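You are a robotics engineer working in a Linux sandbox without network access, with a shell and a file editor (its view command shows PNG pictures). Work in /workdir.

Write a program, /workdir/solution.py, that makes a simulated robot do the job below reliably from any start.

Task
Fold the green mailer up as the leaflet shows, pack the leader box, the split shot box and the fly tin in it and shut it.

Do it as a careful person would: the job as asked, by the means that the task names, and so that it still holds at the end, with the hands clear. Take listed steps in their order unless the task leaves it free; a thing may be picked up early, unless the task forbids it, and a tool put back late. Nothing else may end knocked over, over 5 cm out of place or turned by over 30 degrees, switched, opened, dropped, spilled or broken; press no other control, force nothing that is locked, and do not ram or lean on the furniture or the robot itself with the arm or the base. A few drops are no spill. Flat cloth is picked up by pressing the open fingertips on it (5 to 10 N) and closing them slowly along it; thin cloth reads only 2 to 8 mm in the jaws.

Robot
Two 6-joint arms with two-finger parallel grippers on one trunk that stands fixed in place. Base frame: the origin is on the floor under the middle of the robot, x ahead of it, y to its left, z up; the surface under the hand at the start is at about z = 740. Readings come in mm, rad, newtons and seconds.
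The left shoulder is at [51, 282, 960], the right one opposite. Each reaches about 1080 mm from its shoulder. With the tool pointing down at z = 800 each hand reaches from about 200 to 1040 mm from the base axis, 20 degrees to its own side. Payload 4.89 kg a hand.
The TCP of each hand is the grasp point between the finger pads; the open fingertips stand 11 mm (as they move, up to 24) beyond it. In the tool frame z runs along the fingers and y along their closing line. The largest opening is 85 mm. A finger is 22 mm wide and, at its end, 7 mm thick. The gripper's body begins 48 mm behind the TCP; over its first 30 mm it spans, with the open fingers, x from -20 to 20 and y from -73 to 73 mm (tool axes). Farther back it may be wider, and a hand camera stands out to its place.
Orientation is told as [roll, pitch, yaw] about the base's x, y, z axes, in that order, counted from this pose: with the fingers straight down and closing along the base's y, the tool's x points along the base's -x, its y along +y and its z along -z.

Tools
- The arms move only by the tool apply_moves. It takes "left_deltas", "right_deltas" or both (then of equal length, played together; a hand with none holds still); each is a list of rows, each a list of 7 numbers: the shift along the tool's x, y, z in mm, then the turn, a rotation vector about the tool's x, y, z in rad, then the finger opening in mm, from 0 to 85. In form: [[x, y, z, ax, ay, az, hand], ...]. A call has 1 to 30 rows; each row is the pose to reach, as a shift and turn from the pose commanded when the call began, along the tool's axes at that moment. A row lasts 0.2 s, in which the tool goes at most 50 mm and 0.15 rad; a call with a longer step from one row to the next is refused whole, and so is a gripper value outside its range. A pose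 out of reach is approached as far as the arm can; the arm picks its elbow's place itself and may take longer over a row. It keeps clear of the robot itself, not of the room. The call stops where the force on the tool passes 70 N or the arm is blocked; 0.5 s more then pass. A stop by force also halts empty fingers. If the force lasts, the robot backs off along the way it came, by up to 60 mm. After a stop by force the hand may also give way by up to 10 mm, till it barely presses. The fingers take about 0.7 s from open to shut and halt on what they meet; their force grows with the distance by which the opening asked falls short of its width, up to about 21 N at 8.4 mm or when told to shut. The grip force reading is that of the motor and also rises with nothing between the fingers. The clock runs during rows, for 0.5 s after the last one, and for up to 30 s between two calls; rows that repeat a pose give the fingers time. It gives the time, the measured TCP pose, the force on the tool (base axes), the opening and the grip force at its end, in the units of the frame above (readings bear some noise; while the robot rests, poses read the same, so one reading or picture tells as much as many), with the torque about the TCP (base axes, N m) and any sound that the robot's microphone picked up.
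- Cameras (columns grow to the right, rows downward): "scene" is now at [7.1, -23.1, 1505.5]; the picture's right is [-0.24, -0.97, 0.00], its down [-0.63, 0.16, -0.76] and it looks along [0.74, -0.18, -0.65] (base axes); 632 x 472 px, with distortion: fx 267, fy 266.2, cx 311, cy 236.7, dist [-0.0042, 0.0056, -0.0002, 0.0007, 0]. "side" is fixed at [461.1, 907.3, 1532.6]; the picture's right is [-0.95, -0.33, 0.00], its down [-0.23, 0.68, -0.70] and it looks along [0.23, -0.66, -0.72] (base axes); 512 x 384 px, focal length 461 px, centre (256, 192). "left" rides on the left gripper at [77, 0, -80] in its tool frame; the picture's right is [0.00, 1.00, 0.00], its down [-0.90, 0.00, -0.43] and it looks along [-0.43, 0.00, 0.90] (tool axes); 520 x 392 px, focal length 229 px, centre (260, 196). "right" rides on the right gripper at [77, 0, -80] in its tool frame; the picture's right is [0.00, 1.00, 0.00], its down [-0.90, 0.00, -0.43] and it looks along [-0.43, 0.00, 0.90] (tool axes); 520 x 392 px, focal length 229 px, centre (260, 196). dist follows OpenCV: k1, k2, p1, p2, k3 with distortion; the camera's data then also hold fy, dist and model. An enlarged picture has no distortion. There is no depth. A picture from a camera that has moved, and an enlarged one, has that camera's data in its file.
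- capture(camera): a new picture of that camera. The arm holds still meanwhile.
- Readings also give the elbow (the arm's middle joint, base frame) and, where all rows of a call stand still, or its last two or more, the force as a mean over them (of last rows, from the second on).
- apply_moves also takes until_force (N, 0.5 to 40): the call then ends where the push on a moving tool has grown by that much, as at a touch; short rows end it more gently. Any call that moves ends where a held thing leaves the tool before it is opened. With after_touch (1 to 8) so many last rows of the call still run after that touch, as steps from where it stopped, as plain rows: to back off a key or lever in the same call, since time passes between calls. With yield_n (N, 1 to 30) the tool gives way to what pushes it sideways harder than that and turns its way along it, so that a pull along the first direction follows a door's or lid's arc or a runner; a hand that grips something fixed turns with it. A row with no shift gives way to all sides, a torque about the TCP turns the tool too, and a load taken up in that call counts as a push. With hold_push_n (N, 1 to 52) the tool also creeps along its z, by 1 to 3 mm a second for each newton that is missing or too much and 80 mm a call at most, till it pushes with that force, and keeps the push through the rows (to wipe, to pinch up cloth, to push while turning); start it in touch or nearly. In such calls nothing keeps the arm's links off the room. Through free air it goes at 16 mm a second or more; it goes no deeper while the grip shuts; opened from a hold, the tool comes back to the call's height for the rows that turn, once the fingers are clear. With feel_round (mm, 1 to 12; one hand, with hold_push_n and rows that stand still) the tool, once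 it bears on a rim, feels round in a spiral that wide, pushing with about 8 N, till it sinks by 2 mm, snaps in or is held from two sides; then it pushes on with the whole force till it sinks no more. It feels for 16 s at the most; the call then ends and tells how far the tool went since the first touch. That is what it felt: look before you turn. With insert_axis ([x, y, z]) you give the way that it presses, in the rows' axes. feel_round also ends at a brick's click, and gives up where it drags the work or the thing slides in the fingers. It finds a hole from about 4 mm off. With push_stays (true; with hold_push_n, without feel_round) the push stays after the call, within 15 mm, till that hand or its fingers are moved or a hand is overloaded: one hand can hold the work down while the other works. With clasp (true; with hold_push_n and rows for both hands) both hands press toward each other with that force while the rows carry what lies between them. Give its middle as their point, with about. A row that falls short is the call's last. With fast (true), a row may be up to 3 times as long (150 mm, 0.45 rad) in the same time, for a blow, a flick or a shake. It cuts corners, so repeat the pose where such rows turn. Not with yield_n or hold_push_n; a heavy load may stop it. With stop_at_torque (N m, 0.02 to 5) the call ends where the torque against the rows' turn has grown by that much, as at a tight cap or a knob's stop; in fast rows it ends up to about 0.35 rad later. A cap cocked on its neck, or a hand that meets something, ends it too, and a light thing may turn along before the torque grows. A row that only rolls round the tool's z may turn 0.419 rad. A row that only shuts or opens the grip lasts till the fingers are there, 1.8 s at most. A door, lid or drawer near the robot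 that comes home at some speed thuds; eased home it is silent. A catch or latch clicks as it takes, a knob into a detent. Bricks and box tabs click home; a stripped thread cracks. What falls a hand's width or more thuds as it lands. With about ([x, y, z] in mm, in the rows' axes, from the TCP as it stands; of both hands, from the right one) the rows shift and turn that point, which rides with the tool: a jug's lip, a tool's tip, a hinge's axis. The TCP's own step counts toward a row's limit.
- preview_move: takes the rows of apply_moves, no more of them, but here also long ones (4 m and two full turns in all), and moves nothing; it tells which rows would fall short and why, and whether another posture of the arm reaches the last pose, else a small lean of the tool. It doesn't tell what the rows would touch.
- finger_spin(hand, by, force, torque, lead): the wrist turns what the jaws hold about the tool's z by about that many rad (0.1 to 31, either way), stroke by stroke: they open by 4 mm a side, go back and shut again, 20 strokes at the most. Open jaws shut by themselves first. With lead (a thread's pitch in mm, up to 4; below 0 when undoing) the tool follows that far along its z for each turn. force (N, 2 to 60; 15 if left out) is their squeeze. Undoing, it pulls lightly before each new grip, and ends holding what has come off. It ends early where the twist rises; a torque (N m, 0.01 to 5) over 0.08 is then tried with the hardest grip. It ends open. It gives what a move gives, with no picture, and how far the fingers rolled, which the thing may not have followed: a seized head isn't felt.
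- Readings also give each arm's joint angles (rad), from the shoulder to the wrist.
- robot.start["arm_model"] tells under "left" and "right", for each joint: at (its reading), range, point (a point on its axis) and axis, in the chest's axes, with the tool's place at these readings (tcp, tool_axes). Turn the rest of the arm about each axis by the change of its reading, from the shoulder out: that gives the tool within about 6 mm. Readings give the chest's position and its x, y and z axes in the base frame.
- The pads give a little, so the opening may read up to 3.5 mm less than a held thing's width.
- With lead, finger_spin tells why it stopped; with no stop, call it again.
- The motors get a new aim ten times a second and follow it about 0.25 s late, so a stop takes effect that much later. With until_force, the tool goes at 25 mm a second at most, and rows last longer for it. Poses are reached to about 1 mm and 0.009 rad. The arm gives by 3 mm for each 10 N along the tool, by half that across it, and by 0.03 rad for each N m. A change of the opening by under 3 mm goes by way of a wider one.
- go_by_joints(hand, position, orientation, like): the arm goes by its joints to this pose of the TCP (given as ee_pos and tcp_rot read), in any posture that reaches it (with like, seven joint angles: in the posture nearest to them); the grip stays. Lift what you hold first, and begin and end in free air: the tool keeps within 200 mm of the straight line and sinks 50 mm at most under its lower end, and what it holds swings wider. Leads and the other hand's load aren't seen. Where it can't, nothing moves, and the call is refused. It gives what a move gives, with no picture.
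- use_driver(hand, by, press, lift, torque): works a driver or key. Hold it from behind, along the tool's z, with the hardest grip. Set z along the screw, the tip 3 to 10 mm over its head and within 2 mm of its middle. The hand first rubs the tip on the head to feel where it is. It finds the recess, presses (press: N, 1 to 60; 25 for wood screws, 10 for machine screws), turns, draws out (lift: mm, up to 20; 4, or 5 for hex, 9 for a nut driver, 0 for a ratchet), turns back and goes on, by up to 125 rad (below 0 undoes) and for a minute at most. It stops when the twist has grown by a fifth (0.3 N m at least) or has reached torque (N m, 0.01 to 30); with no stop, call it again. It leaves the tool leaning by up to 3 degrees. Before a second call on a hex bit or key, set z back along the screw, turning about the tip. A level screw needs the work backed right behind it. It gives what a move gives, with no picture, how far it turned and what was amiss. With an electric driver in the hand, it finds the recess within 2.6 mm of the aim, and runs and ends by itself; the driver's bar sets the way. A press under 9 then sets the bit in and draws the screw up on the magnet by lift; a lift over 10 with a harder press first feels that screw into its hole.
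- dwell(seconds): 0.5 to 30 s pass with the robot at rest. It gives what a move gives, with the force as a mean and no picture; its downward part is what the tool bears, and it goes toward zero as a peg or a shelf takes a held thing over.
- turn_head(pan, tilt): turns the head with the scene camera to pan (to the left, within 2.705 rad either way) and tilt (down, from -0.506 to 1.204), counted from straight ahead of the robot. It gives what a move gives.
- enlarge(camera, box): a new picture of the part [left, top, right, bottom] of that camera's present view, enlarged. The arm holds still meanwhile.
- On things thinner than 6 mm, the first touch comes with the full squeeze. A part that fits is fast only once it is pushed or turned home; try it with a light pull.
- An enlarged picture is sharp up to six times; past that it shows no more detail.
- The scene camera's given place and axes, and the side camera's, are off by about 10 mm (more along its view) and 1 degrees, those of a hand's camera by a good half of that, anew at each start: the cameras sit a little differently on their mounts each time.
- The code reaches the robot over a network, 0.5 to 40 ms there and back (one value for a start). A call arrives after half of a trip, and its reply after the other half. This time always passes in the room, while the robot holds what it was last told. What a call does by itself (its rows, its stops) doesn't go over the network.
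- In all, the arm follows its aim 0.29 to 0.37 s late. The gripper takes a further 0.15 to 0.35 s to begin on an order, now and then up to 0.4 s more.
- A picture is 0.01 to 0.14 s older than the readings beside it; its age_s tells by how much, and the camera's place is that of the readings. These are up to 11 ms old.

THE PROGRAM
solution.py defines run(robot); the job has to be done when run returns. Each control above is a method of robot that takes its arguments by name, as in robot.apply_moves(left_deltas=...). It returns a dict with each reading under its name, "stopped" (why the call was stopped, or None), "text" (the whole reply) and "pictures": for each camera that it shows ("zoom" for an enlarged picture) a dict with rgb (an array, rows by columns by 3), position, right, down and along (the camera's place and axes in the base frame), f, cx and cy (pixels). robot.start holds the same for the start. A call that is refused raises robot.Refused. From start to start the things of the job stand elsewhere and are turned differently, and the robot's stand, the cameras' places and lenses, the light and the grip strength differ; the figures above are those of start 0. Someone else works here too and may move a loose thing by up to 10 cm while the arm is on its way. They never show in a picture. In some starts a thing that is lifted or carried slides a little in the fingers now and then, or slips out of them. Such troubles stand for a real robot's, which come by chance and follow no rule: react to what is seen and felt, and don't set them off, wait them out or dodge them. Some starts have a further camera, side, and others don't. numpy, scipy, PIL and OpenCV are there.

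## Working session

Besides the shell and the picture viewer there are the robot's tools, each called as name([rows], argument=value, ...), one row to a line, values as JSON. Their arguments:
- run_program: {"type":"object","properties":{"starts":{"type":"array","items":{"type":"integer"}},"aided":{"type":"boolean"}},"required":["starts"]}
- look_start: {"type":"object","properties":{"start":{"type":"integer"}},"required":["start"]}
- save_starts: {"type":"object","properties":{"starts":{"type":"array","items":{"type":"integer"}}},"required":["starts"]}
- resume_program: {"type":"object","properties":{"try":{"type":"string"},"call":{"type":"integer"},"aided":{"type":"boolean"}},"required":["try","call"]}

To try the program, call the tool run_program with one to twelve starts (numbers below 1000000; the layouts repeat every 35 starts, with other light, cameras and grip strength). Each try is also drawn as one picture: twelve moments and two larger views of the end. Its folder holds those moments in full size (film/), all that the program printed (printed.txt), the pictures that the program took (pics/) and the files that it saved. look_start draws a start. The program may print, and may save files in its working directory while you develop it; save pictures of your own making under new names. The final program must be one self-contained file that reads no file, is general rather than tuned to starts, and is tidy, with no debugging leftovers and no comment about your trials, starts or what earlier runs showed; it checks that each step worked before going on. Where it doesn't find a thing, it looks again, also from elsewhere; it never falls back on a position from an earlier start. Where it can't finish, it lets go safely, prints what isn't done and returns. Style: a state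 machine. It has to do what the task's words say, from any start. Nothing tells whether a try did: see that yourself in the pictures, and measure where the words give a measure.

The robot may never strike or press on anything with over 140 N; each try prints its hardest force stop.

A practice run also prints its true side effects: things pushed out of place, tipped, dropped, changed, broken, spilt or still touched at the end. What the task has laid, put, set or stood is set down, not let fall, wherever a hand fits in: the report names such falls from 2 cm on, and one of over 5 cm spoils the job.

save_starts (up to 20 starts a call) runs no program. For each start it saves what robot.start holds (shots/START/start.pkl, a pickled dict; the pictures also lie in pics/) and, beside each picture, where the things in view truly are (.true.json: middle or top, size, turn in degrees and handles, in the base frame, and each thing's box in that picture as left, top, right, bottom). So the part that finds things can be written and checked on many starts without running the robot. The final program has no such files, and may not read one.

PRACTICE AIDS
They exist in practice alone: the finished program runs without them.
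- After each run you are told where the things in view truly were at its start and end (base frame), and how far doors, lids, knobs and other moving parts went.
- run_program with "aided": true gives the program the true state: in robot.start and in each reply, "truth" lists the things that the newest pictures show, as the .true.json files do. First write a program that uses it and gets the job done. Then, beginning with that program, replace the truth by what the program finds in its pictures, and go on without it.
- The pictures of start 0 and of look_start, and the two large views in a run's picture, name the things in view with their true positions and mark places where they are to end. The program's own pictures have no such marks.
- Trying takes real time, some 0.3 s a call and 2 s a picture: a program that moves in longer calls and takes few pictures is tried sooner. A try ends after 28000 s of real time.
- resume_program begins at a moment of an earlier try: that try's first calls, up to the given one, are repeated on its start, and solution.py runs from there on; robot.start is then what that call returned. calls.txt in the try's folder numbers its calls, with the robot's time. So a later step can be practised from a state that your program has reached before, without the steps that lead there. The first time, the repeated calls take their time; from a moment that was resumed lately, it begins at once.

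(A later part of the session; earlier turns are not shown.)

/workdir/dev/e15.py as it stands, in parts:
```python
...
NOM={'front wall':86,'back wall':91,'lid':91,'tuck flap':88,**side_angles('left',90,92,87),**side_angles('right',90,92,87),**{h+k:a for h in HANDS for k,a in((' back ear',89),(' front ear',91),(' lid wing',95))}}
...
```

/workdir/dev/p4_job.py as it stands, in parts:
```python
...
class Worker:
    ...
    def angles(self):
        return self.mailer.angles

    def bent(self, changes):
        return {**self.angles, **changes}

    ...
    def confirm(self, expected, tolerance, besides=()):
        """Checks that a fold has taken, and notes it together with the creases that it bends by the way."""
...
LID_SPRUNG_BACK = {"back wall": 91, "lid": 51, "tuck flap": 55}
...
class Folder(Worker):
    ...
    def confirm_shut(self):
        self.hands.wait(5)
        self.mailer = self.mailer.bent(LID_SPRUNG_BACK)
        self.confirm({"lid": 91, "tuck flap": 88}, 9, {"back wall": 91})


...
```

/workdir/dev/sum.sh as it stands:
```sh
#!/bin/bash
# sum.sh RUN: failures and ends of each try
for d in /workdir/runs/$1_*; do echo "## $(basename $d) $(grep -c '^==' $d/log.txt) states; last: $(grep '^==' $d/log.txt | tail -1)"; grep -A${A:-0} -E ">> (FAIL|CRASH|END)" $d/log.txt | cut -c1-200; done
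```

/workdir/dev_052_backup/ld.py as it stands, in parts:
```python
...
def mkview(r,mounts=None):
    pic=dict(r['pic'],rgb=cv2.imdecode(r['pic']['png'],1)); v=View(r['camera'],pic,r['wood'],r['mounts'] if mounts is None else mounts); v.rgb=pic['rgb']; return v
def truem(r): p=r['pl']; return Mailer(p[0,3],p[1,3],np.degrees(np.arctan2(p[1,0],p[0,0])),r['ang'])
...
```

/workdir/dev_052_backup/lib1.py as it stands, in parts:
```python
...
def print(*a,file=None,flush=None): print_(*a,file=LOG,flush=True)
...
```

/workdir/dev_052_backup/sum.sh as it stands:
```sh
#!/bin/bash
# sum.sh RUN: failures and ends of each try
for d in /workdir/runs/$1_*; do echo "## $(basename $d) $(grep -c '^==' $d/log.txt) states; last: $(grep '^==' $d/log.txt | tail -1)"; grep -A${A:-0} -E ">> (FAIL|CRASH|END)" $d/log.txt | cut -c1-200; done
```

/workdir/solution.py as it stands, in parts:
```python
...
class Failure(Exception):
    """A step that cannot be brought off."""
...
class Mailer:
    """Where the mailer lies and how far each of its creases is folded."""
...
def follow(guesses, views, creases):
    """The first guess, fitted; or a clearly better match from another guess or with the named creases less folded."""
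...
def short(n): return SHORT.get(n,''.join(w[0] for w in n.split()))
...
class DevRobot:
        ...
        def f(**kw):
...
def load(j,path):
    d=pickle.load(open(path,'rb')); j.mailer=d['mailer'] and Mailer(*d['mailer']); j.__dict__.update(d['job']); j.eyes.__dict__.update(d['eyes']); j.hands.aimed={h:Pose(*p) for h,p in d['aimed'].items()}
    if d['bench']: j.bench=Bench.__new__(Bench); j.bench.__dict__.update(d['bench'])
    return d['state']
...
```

run_program(starts=[20048,20049,20050,20051,20052,20053,20054], aided=true)

```text
start 20048: the program ran to its end; ended at 908 s after 393 calls; force stops 0; side effects: none; picture: runs/061_start20048/film.png
truly, at the start (base frame, mm): green mailer middle [769.0, 71.0, 741.0], turned -170.0 degrees; leader box middle [676.0, -364.0, 748.0], turned -19.0 degrees; green mailer inside top [770.0, 67.0, 743.0], turned -170.0 degrees; split shot box middle [915.0, -307.0, 748.0], turned -163.0 degrees; fly tin middle [700.0, 383.0, 749.0], turned -41.0 degrees; green mailer front wall middle [755.0, 153.0, 741.0], turned to 0.0 degrees (shut 90.0, open 0.0); green mailer right front ear middle [639.0, 131.0, 741.0], turned to -0.0 degrees (shut 90.0, open 0.0); green mailer left front ear middle [871.0, 172.0, 741.0], turned to -0.0 degrees (shut 90.0, open 0.0); green mailer tuck flap middle [811.0, -167.0, 741.0], turned to -0.0 degrees (shut 90.0, open 0.0); green mailer right lid wing middle [689.0, -110.0, 741.0], turned to 0.0 degrees (shut 90.0, open 0.0); green mailer right outer wall middle [641.0, 49.0, 741.0], turned to -0.0 degrees (shut 90.0, open 0.0); mailer leaflet middle [1011.0, 417.0, 873.0], turned -108.0 degrees; green mailer right wall top middle [607.0, 43.0, 741.0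], turned to -0.0 degrees (shut 90.0, open 0.0); green mailer right inner wall middle [573.0, 37.0, 741.0], turned to -0.0 degrees (shut 90.0, open 0.0); green mailer lid middle [798.0, -91.0, 741.0], turned to -0.0 degrees (shut 90.0, open 0.0); green mailer left outer wall middle [897.0, 94.0, 741.0], turned to -0.0 degrees (shut 90.0, open 0.0)
truly, at the end (base frame, mm): green mailer middle [652.0, 28.0, 741.0], turned -92.0 degrees; leader box middle [653.0, -20.0, 751.0], turned -3.0 degrees; green mailer inside top [656.0, 28.0, 743.0], turned -92.0 degrees; split shot box middle [643.0, 29.0, 751.0], turned 178.0 degrees; fly tin middle [673.0, 77.0, 752.0], turned -66.0 degrees
truly, parts that move: green mailer front wall turns from 90 (shut) to 0 (open) degrees: 0 at the start, -0.1 to 145.1 on the way, 89.2 at the end; green mailer right front ear turns from 90 (shut) to 0 (open) degrees: -0 at the start, -24.2 to 150.5 on the way, 89.4 at the end; green mailer left front ear turns from 90 (shut) to 0 (open) degrees: -0 at the start, -24.2 to 154.1 on the way, 89.4 at the end; green mailer tuck flap turns from 90 (shut) to 0 (open) degrees: -0 at the start, -1 to 111.1 on the way, 88.2 at the end; green mailer right lid wing turns from 90 (shut) to 0 (open) degrees: 0 at the start, 0 to 161.5 on the way, 94.1 at the end; green mailer right outer wall turns from 90 (shut) to 0 (open) degrees: -0 at the start, -0.1 to 90.5 on the way, 89.6 at the end; green mailer right wall top turns from 90 (shut) to 0 (open) degrees: -0 at the start, -3.2 to 98 on the way, 93.1 at the end; green mailer right inner wall turns from 90 (shut) to 0 (open) degrees: -0 at the start, -0.1 to 100.6 on the way, 86.2 at the end
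The mailer is folded, packed and shut.

start 20049: the program ran to its end; ended at 974 s after 420 calls; force stops 0; side effects: none; picture: runs/061_start20049/film.png
truly, at the start (base frame, mm): green mailer middle [740.0, -94.0, 741.0], turned 11.0 degrees; leader box middle [705.0, -423.0, 748.0], turned -18.0 degrees; green mailer inside top [739.0, -90.0, 743.0], turned 11.0 degrees; split shot box middle [567.0, -308.0, 748.0], turned -33.0 degrees; fly tin middle [573.0, 261.0, 749.0], turned -75.0 degrees; green mailer left lid wing middle [600.0, 46.0, 741.0], turned to 0.0 degrees (shut 90.0, open 0.0); green mailer tuck flap middle [692.0, 143.0, 741.0], turned to -0.0 degrees (shut 90.0, open 0.0); green mailer lid middle [708.0, 67.0, 741.0], turned to -0.0 degrees (shut 90.0, open 0.0); green mailer left back ear middle [608.0, -37.0, 741.0], turned to 0.0 degrees (shut 90.0, open 0.0); green mailer back wall middle [723.0, -13.0, 741.0], turned to -0.0 degrees (shut 90.0, open 0.0); green mailer left front ear middle [640.0, -197.0, 741.0], turned to -0.0 degrees (shut 90.0, open 0.0); green mailer right lid wing middle [816.0, 88.0, 741.0], turned to 0.0 degrees (shut 90.0, open 0.0); green mailer left inner wall middle [545.0, -133.0, 741.0], turned to -0.0 degrees (shut 90.0, open 0.0); green mailer left outer wall middle [612.0, -119.0, 741.0], turned to -0.0 degrees (shut 90.0, open 0.0); green mailer left wall top middle [578.0, -126.0, 741.0], turned to -0.0 degrees (shut 90.0, open 0.0); green mailer right back ear middle [839.0, 9.0, 741.0], turned to 0.0 degrees (shut 90.0, open 0.0)
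truly, at the end (base frame, mm): green mailer middle [594.0, 2.0, 741.0], turned -89.0 degrees; leader box middle [597.0, -46.0, 751.0], turned 2.0 degrees; green mailer inside top [598.0, 2.0, 743.0], turned -89.0 degrees; split shot box middle [586.0, 0.0, 751.0], turned 2.0 degrees; fly tin middle [611.0, 53.0, 752.0], turned -102.0 degrees; green mailer left wall top middle [592.0, 98.0, 804.0], turned to 91.9 degrees (shut 90.0, open 0.0)
truly, parts that move: green mailer left lid wing turns from 90 (shut) to 0 (open) degrees: 0 at the start, 0 to 157.2 on the way, 92.3 at the end; green mailer tuck flap turns from 90 (shut) to 0 (open) degrees: -0 at the start, -0 to 113.3 on the way, 88.3 at the end; green mailer lid turns from 90 (shut) to 0 (open) degrees: -0 at the start, -3.3 to 91.4 on the way, 91.2 at the end; green mailer left back ear turns from 90 (shut) to 0 (open) degrees: 0 at the start, -11.8 to 150.7 on the way, 89.5 at the end; green mailer back wall turns from 90 (shut) to 0 (open) degrees: -0 at the start, -0 to 147.1 on the way, 91.2 at the end; green mailer left front ear turns from 90 (shut) to 0 (open) degrees: -0 at the start, -26.1 to 152.9 on the way, 89.4 at the end; green mailer right lid wing turns from 90 (shut) to 0 (open) degrees: 0 at the start, 0 to 155.3 on the way, 91.7 at the end; green mailer left inner wall turns from 90 (shut) to 0 (open) degrees: -0 at the start, -0.1 to 109.1 on the way, 87.5 at the end
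The mailer is folded, packed and shut.

start 20050: the program ran to its end; ended at 943 s after 403 calls; force stops 0; side effects: none; picture: runs/061_start20050/film.png
truly, at the start (base frame, mm): green mailer middle [732.0, -120.0, 741.0], turned 33.0 degrees; leader box middle [613.0, -334.0, 748.0], turned 64.0 degrees; green mailer inside top [730.0, -116.0, 743.0], turned 33.0 degrees; split shot box middle [799.0, -376.0, 748.0], turned 60.0 degrees; fly tin middle [702.0, 314.0, 749.0], turned 6.0 degrees; green mailer tuck flap middle [602.0, 84.0, 741.0], turned to -0.0 degrees (shut 90.0, open 0.0); green mailer lid middle [644.0, 19.0, 741.0], turned to -0.0 degrees (shut 90.0, open 0.0); green mailer left front ear middle [677.0, -252.0, 741.0], turned to -0.0 degrees (shut 90.0, open 0.0); green mailer left lid wing middle [551.0, -41.0, 741.0], turned to 0.0 degrees (shut 90.0, open 0.0); green mailer left inner wall middle [565.0, -227.0, 741.0], turned to -0.0 degrees (shut 90.0, open 0.0); green mailer right lid wing middle [736.0, 78.0, 741.0], turned to 0.0 degrees (shut 90.0, open 0.0); green mailer left wall top middle [594.0, -208.0, 741.0], turned to -0.0 degrees (shut 90.0, open 0.0); green mailer left outer wall middle [623.0, -190.0, 741.0], turned to -0.0 degrees (shut 90.0, open 0.0); green mailer back wall middle [688.0, -50.0, 741.0], turned to -0.0 degrees (shut 90.0, open 0.0); green mailer left back ear middle [589.0, -114.0, 741.0], turned to 0.0 degrees (shut 90.0, open 0.0); green mailer right back ear middle [787.0, 12.0, 741.0], turned to 0.0 degrees (shut 90.0, open 0.0)
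truly, at the end (base frame, mm): green mailer middle [654.0, 4.0, 741.0], turned -90.0 degrees; leader box middle [656.0, -44.0, 751.0], turned 0.0 degrees; green mailer inside top [658.0, 4.0, 743.0], turned -90.0 degrees; split shot box middle [644.0, 4.0, 751.0], turned -1.0 degrees; fly tin middle [674.0, 54.0, 752.0], turned -6.0 degrees
truly, parts that move: green mailer tuck flap turns from 90 (shut) to 0 (open) degrees: -0 at the start, -0.5 to 114.3 on the way, 88.3 at the end; green mailer lid turns from 90 (shut) to 0 (open) degrees: -0 at the start, -3.5 to 91.4 on the way, 91.3 at the end; green mailer left front ear turns from 90 (shut) to 0 (open) degrees: -0 at the start, -26.8 to 154 on the way, 89.4 at the end; green mailer left lid wing turns from 90 (shut) to 0 (open) degrees: 0 at the start, -1.4 to 162.7 on the way, 95.3 at the end; green mailer left inner wall turns from 90 (shut) to 0 (open) degrees: -0 at the start, -0.2 to 109.9 on the way, 88.5 at the end; green mailer right lid wing turns from 90 (shut) to 0 (open) degrees: 0 at the start, 0 to 160.1 on the way, 94.7 at the end; green mailer left wall top turns from 90 (shut) to 0 (open) degrees: -0 at the start, -3.3 to 93.6 on the way, 90.8 at the end; green mailer left outer wall turns from 90 (shut) to 0 (open) degrees: -0 at the start, -0.1 to 91.5 on the way, 89.6 at the end
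The mailer is folded, packed and shut.

start 20051: the program ran to its end; ended at 960 s after 412 calls; force stops 0; side effects: none; picture: runs/061_start20051/film.png
truly, at the start (base frame, mm): green mailer middle [668.0, -9.0, 741.0], turned -121.0 degrees; leader box middle [682.0, -274.0, 748.0], turned -162.0 degrees; green mailer inside top [671.0, -11.0, 743.0], turned -121.0 degrees; split shot box middle [839.0, -326.0, 748.0], turned 90.0 degrees; fly tin middle [711.0, 365.0, 749.0], turned 36.0 degrees; green mailer right inner wall middle [566.0, -180.0, 741.0], turned to -0.0 degrees (shut 90.0, open 0.0); green mailer left inner wall middle [769.0, 163.0, 741.0], turned to -0.0 degrees (shut 90.0, open 0.0); green mailer left front ear middle [657.0, 134.0, 741.0], turned to -0.0 degrees (shut 90.0, open 0.0); green mailer right wall top middle [584.0, -150.0, 741.0], turned to -0.0 degrees (shut 90.0, open 0.0); green mailer left wall top middle [751.0, 133.0, 741.0], turned to -0.0 degrees (shut 90.0, open 0.0); green mailer right back ear middle [678.0, -151.0, 741.0], turned to 0.0 degrees (shut 90.0, open 0.0); green mailer right lid wing middle [753.0, -187.0, 741.0], turned to 0.0 degrees (shut 90.0, open 0.0); green mailer left outer wall middle [734.0, 103.0, 741.0], turned to -0.0 degrees (shut 90.0, open 0.0); green mailer right outer wall middle [601.0, -120.0, 741.0], turned to -0.0 degrees (shut 90.0, open 0.0); mailer leaflet middle [1009.0, 288.0, 873.0], turned -82.0 degrees; green mailer right front ear middle [537.0, -68.0, 741.0], turned to -0.0 degrees (shut 90.0, open 0.0)
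truly, at the end (base frame, mm): green mailer middle [651.0, 25.0, 741.0], turned -90.0 degrees; leader box middle [655.0, -25.0, 751.0], turned -180.0 degrees; green mailer inside top [655.0, 25.0, 743.0], turned -90.0 degrees; split shot box middle [643.0, 25.0, 751.0], turned -179.0 degrees; fly tin middle [669.0, 76.0, 752.0], turned 9.0 degrees
truly, parts that move: green mailer right inner wall turns from 90 (shut) to 0 (open) degrees: -0 at the start, -0.2 to 107.7 on the way, 87.4 at the end; green mailer left inner wall turns from 90 (shut) to 0 (open) degrees: -0 at the start, -0.2 to 109.4 on the way, 88.2 at the end; green mailer left front ear turns from 90 (shut) to 0 (open) degrees: -0 at the start, -26.1 to 153.5 on the way, 89.4 at the end; green mailer right wall top turns from 90 (shut) to 0 (open) degrees: -0 at the start, -3.2 to 98.3 on the way, 92 at the end; green mailer left wall top turns from 90 (shut) to 0 (open) degrees: -0 at the start, -2.3 to 94.2 on the way, 91.1 at the end; green mailer right back ear turns from 90 (shut) to 0 (open) degrees: 0 at the start, -23.6 to 148.6 on the way, 89.5 at the end; green mailer right lid wing turns from 90 (shut) to 0 (open) degrees: 0 at the start, 0 to 159.8 on the way, 93.7 at the end; green mailer left outer wall turns from 90 (shut) to 0 (open) degrees: -0 at the start, -0.1 to 90.6 on the way, 89.6 at the end
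The mailer is folded, packed and shut.

start 20052: the program ran to its end; ended at 984 s after 421 calls; force stops 0; side effects: none; picture: runs/061_start20052/film.png
truly, at the start (base frame, mm): green mailer middle [546.0, -46.0, 741.0], turned -65.0 degrees; leader box middle [558.0, -376.0, 748.0], turned -11.0 degrees; green mailer inside top [550.0, -44.0, 743.0], turned -65.0 degrees; split shot box middle [760.0, -236.0, 748.0], turned -4.0 degrees; fly tin middle [776.0, 227.0, 749.0], turned -67.0 degrees; green mailer left lid wing middle [650.0, 123.0, 741.0], turned to 0.0 degrees (shut 90.0, open 0.0); green mailer left back ear middle [571.0, 95.0, 741.0], turned to 0.0 degrees (shut 90.0, open 0.0); green mailer lid middle [696.0, 23.0, 741.0], turned to -0.0 degrees (shut 90.0, open 0.0); green mailer tuck flap middle [766.0, 56.0, 741.0], turned to -0.0 degrees (shut 90.0, open 0.0); green mailer back wall middle [622.0, -11.0, 741.0], turned to -0.0 degrees (shut 90.0, open 0.0); green mailer right front ear middle [521.0, -186.0, 741.0], turned to -0.0 degrees (shut 90.0, open 0.0); green mailer left outer wall middle [492.0, 73.0, 741.0], turned to -0.0 degrees (shut 90.0, open 0.0); green mailer left wall top middle [478.0, 104.0, 741.0], turned to -0.0 degrees (shut 90.0, open 0.0); green mailer left inner wall middle [463.0, 135.0, 741.0], turned to -0.0 degrees (shut 90.0, open 0.0); green mailer right inner wall middle [629.0, -226.0, 741.0], turned to -0.0 degrees (shut 90.0, open 0.0); green mailer right wall top middle [615.0, -195.0, 741.0], turned to -0.0 degrees (shut 90.0, open 0.0)
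truly, at the end (base frame, mm): green mailer middle [619.0, -19.0, 741.0], turned -85.0 degrees; leader box middle [628.0, -67.0, 751.0], turned 5.0 degrees; green mailer inside top [623.0, -19.0, 743.0], turned -85.0 degrees; split shot box middle [611.0, -20.0, 751.0], turned 5.0 degrees; fly tin middle [636.0, 33.0, 752.0], turned -81.0 degrees; green mailer right wall top middle [627.0, -114.0, 804.0], turned to 90.6 degrees (shut 90.0, open 0.0)
truly, parts that move: green mailer left lid wing turns from 90 (shut) to 0 (open) degrees: 0 at the start, -1.3 to 157 on the way, 92.8 at the end; green mailer left back ear turns from 90 (shut) to 0 (open) degrees: 0 at the start, -8 to 151.5 on the way, 89.5 at the end; green mailer lid turns from 90 (shut) to 0 (open) degrees: -0 at the start, -2.5 to 91.4 on the way, 91.3 at the end; green mailer tuck flap turns from 90 (shut) to 0 (open) degrees: -0 at the start, -0.7 to 115.3 on the way, 88.3 at the end; green mailer back wall turns from 90 (shut) to 0 (open) degrees: -0 at the start, -0 to 145.1 on the way, 91.2 at the end; green mailer right front ear turns from 90 (shut) to 0 (open) degrees: -0 at the start, -27.9 to 151.4 on the way, 89.5 at the end; green mailer left outer wall turns from 90 (shut) to 0 (open) degrees: -0 at the start, -0.1 to 90.5 on the way, 89.6 at the end; green mailer left wall top turns from 90 (shut) to 0 (open) degrees: -0 at the start, -3.3 to 95.5 on the way, 90.5 at the end
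The mailer is folded, packed and shut.

start 20053: the program ran to its end; ended at 970 s after 419 calls; force stops 0; side effects: none; picture: runs/061_start20053/film.png
truly, at the start (base frame, mm): green mailer middle [812.0, -54.0, 741.0], turned 37.0 degrees; leader box middle [739.0, -436.0, 748.0], turned 46.0 degrees; green mailer inside top [809.0, -51.0, 743.0], turned 37.0 degrees; split shot box middle [752.0, -327.0, 748.0], turned 67.0 degrees; fly tin middle [663.0, 251.0, 749.0], turned -17.0 degrees; green mailer tuck flap middle [664.0, 138.0, 741.0], turned to -0.0 degrees (shut 90.0, open 0.0); green mailer lid middle [712.0, 76.0, 741.0], turned to -0.0 degrees (shut 90.0, open 0.0); green mailer right lid wing middle [799.0, 143.0, 741.0], turned to 0.0 degrees (shut 90.0, open 0.0); green mailer left lid wing middle [624.0, 9.0, 741.0], turned to 0.0 degrees (shut 90.0, open 0.0); green mailer back wall middle [761.0, 12.0, 741.0], turned to -0.0 degrees (shut 90.0, open 0.0); green mailer right back ear middle [855.0, 82.0, 741.0], turned to 0.0 degrees (shut 90.0, open 0.0); green mailer left back ear middle [669.0, -61.0, 741.0], turned to 0.0 degrees (shut 90.0, open 0.0); green mailer left inner wall middle [654.0, -175.0, 741.0], turned to -0.0 degrees (shut 90.0, open 0.0); green mailer left wall top middle [681.0, -155.0, 741.0], turned to -0.0 degrees (shut 90.0, open 0.0); green mailer right outer wall middle [915.0, 25.0, 741.0], turned to -0.0 degrees (shut 90.0, open 0.0); green mailer left outer wall middle [709.0, -133.0, 741.0], turned to -0.0 degrees (shut 90.0, open 0.0)
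truly, at the end (base frame, mm): green mailer middle [705.0, 4.0, 741.0], turned -90.0 degrees; leader box middle [710.0, -46.0, 751.0], turned 1.0 degrees; green mailer inside top [709.0, 4.0, 743.0], turned -90.0 degrees; split shot box middle [698.0, 4.0, 751.0], turned 0.0 degrees; fly tin middle [724.0, 55.0, 752.0], turned -46.0 degrees
truly, parts that move: green mailer tuck flap turns from 90 (shut) to 0 (open) degrees: -0 at the start, -0.4 to 115.2 on the way, 87.3 at the end; green mailer lid turns from 90 (shut) to 0 (open) degrees: -0 at the start, -3 to 92.2 on the way, 92.2 at the end; green mailer right lid wing turns from 90 (shut) to 0 (open) degrees: 0 at the start, 0 to 158.9 on the way, 93.7 at the end; green mailer left lid wing turns from 90 (shut) to 0 (open) degrees: 0 at the start, -1.4 to 162.9 on the way, 95.8 at the end; green mailer back wall turns from 90 (shut) to 0 (open) degrees: -0 at the start, -0 to 146.9 on the way, 91.2 at the end; green mailer right back ear turns from 90 (shut) to 0 (open) degrees: 0 at the start, -24.1 to 147.6 on the way, 89.4 at the end; green mailer left back ear turns from 90 (shut) to 0 (open) degrees: 0 at the start, -11.7 to 150.8 on the way, 89.4 at the end; green mailer left inner wall turns from 90 (shut) to 0 (open) degrees: -0 at the start, -0.2 to 109.3 on the way, 88.4 at the end
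The mailer is folded, packed and shut.

start 20054: the program ran to its end; ended at 934 s after 409 calls; force stops 0; side effects: none; picture: runs/061_start20054/film.png
truly, at the start (base frame, mm): green mailer middle [676.0, 68.0, 741.0], turned -67.0 degrees; leader box middle [643.0, -300.0, 748.0], turned -21.0 degrees; green mailer inside top [680.0, 70.0, 743.0], turned -67.0 degrees; split shot box middle [773.0, -311.0, 748.0], turned -122.0 degrees; fly tin middle [642.0, 392.0, 749.0], turned 78.0 degrees; green mailer left front ear middle [555.0, 144.0, 741.0], turned to -0.0 degrees (shut 90.0, open 0.0); green mailer left wall top middle [611.0, 220.0, 741.0], turned to -0.0 degrees (shut 90.0, open 0.0); green mailer left outer wall middle [624.0, 188.0, 741.0], turned to -0.0 degrees (shut 90.0, open 0.0); green mailer left inner wall middle [597.0, 251.0, 741.0], turned to -0.0 degrees (shut 90.0, open 0.0); green mailer front wall middle [600.0, 35.0, 741.0], turned to 0.0 degrees (shut 90.0, open 0.0); green mailer left back ear middle [704.0, 209.0, 741.0], turned to 0.0 degrees (shut 90.0, open 0.0); green mailer back wall middle [753.0, 101.0, 741.0], turned to -0.0 degrees (shut 90.0, open 0.0); green mailer left lid wing middle [783.0, 235.0, 741.0], turned to 0.0 degrees (shut 90.0, open 0.0); green mailer right front ear middle [648.0, -72.0, 741.0], turned to -0.0 degrees (shut 90.0, open 0.0); green mailer right inner wall middle [755.0, -114.0, 741.0], turned to -0.0 degrees (shut 90.0, open 0.0); green mailer lid middle [827.0, 134.0, 741.0], turned to -0.0 degrees (shut 90.0, open 0.0)
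truly, at the end (base frame, mm): green mailer middle [694.0, 23.0, 741.0], turned -90.0 degrees; leader box middle [696.0, -27.0, 751.0], turned 0.0 degrees; green mailer inside top [698.0, 23.0, 743.0], turned -90.0 degrees; split shot box middle [684.0, 22.0, 751.0], turned -180.0 degrees; fly tin middle [713.0, 72.0, 752.0], turned 63.0 degrees
truly, parts that move: green mailer left front ear turns from 90 (shut) to 0 (open) degrees: -0 at the start, -24.5 to 153.8 on the way, 89.4 at the end; green mailer left wall top turns from 90 (shut) to 0 (open) degrees: -0 at the start, -2.3 to 94.3 on the way, 90.9 at the end; green mailer left outer wall turns from 90 (shut) to 0 (open) degrees: -0 at the start, -0.1 to 90.8 on the way, 89.6 at the end; green mailer left inner wall turns from 90 (shut) to 0 (open) degrees: -0 at the start, -0.1 to 110.1 on the way, 88.5 at the end; green mailer front wall turns from 90 (shut) to 0 (open) degrees: 0 at the start, 0 to 145.2 on the way, 89.3 at the end; green mailer left back ear turns from 90 (shut) to 0 (open) degrees: 0 at the start, -11.3 to 153.1 on the way, 89.5 at the end; green mailer back wall turns from 90 (shut) to 0 (open) degrees: -0 at the start, -0 to 146.8 on the way, 91.2 at the end; green mailer left lid wing turns from 90 (shut) to 0 (open) degrees: 0 at the start, -1.5 to 162.8 on the way, 96 at the end
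The mailer is folded, packed and shut.
```

```bash
cd /workdir; dev/sum.sh 061 | grep -v "^--"; for d in runs/061_*; do echo $d; awk '/== shut the lid/{f=1} f' $d/log.txt | grep "F=\|saw\|fL\|==" | awk '/== square/{g=1} g||/F=/' | cut -c1-110 | grep -v "^=="; done
```

```text
## 061_start20048 30 states; last: == take the hands away call 392
>> END 908.0
## 061_start20049 34 states; last: == take the hands away call 419
>> END 974.3
## 061_start20050 32 states; last: == take the hands away call 402
>> END 942.8
## 061_start20051 32 states; last: == take the hands away call 411
>> END 959.7
## 061_start20052 34 states; last: == take the hands away call 420
>> END 983.5
## 061_start20053 34 states; last: == take the hands away call 418
>> END 969.8
## 061_start20054 32 states; last: == take the hands away call 408
>> END 934.1
runs/061_start20048
 382 t886 L(-40,-63,49.5)g0 fL(-3,-4,0) | F=89
>>  saw 0.93 [652.  28. -92.] [ 0.1 -0.1  0.1] F=91 T=82/88
runs/061_start20049
 409 t952 L(-37,-63,48.7)g0 fL(-1,-4,1) | F=89
>>  saw 0.92 [593.   2. -88.] [ 0.5 -0.5  0.2] F=90
runs/061_start20050
 377 t880 L(-11,-44,60.3)g67 fL(-0,-1,4) | F=84 T=88 lid=91
 392 t920 L(-40,-63,49.1)g0 fL(-1,-3,-0) | F=89
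>>  saw 0.90 [654.   4. -90.] [-0.  -0.3 -0.1] F=90
runs/061_start20051
 401 t937 L(-40,-63,48.7)g0 fL(-1,-4,1) | F=89
>>  saw 0.89 [651.  24. -90.] [0.6 0.5 0.1] F=91
runs/061_start20052
 393 t916 L(-10,-31,80.3)g54 fL(0,3,2) | F=84 T=100
 410 t960 L(-39,-64,49.4)g0 fL(-1,-5,-0) | F=89 M=(619,-20,-85,0)
>>  saw 0.94 [619. -19. -85.] [-0.6 -0.2  0. ] F=90
runs/061_start20053
 391 t904 L(-9,-33,80.0)g53 fL(-1,3,2) | F=85 T=101 lwt=91
 408 t947 L(-39,-62,50.1)g0 fL(-1,-6,3) | F=90
>>  saw 0.95 [705.   4. -90.] [-0.1 -0.3  0. ] F=92
runs/061_start20054
 398 t911 L(-39,-63,48.2)g0 fL(-0,-5,0) | F=89
>>  saw 0.93 [693.  22. -90.] [ 0.7 -0.2  0.3] F=91
```

```bash
cd /workdir && python3 - <<'E'
p='dev/p4_job.py'; s=open(p).read()
a='''        self.confirm({"lid": 91, "tuck flap": 88}, 9, {"back wall": 91})
'''
b='''        self.confirm({"lid": 91}, 9, {"back wall": 91, "tuck flap": 88})
        if self.angles["tuck flap"] < 70:
            raise Failure("the flap is not tucked in")
'''
assert s.count(a)==1; open(p,'w').write(s.replace(a,b))
E
cat > dev/e18.py <<'E'
import sys; sys.path.insert(0,'/workdir/dev')
from e15 import *
# the last check on recorded views: shut boxes of 061, and the lids of 039 that sprang back
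for d in sorted(glob.glob('/workdir/runs/061_*')+glob.glob('/workdir/runs/039_*')):
    R=[pickle.load(open(f,'rb')) for f in sorted(glob.glob(d+'/v*.pkl'))[-3:]]; r=R[-1]
    if 'shut' not in r['tag'] and 'square' not in r['tag']: continue
    V=[mkview(x) for x in R]; t=truem(r); m=Mailer(t.x+2,t.y,t.yaw,NOM); f=follow([m,m.bent(LID_SPRUNG_BACK)],V,{'lid':91})
    print(d[-14:],*[f"{short(k)}={f.angles[k]:.0f}/{r['ang'][k]:.0f}" for k in('lid','tuck flap')])
E
python3 dev/e18.py; cat dev/p[0-9]_*.py > solution.py; awk 'length>120' solution.py; python3 -c "import solution; print('imports')"; cp solution.py dev/final_062.py; python3 -c "print([(s,s%35) for s in range(31010,31046,3)])"
```

```text
ns/039_start53 lid=50/52 T=59/57
ns/039_start59 lid=91/91 T=88/88
ns/039_start65 lid=50/52 T=54/53
061_start20048 lid=92/91 T=82/88
061_start20049 lid=94/91 T=88/88
061_start20050 lid=92/91 T=89/88
061_start20051 lid=93/91 T=88/88
061_start20052 lid=92/91 T=88/88
061_start20053 lid=94/92 T=88/87
061_start20054 lid=93/91 T=88/88
imports
[(31010, 0), (31013, 3), (31016, 6), (31019, 9), (31022, 12), (31025, 15), (31028, 18), (31031, 21), (31034, 24), (31037, 27), (31040, 30), (31043, 33)]
```

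```bash
cd /workdir && cmp solution.py dev/final_062.py && wc solution.py && ls
```

```text
 1693  9406 79449 solution.py
dev
dev_052_backup
dev_057_backup
dump.py
mont.py
my
pics
runs
shots
solution.py
start0
```

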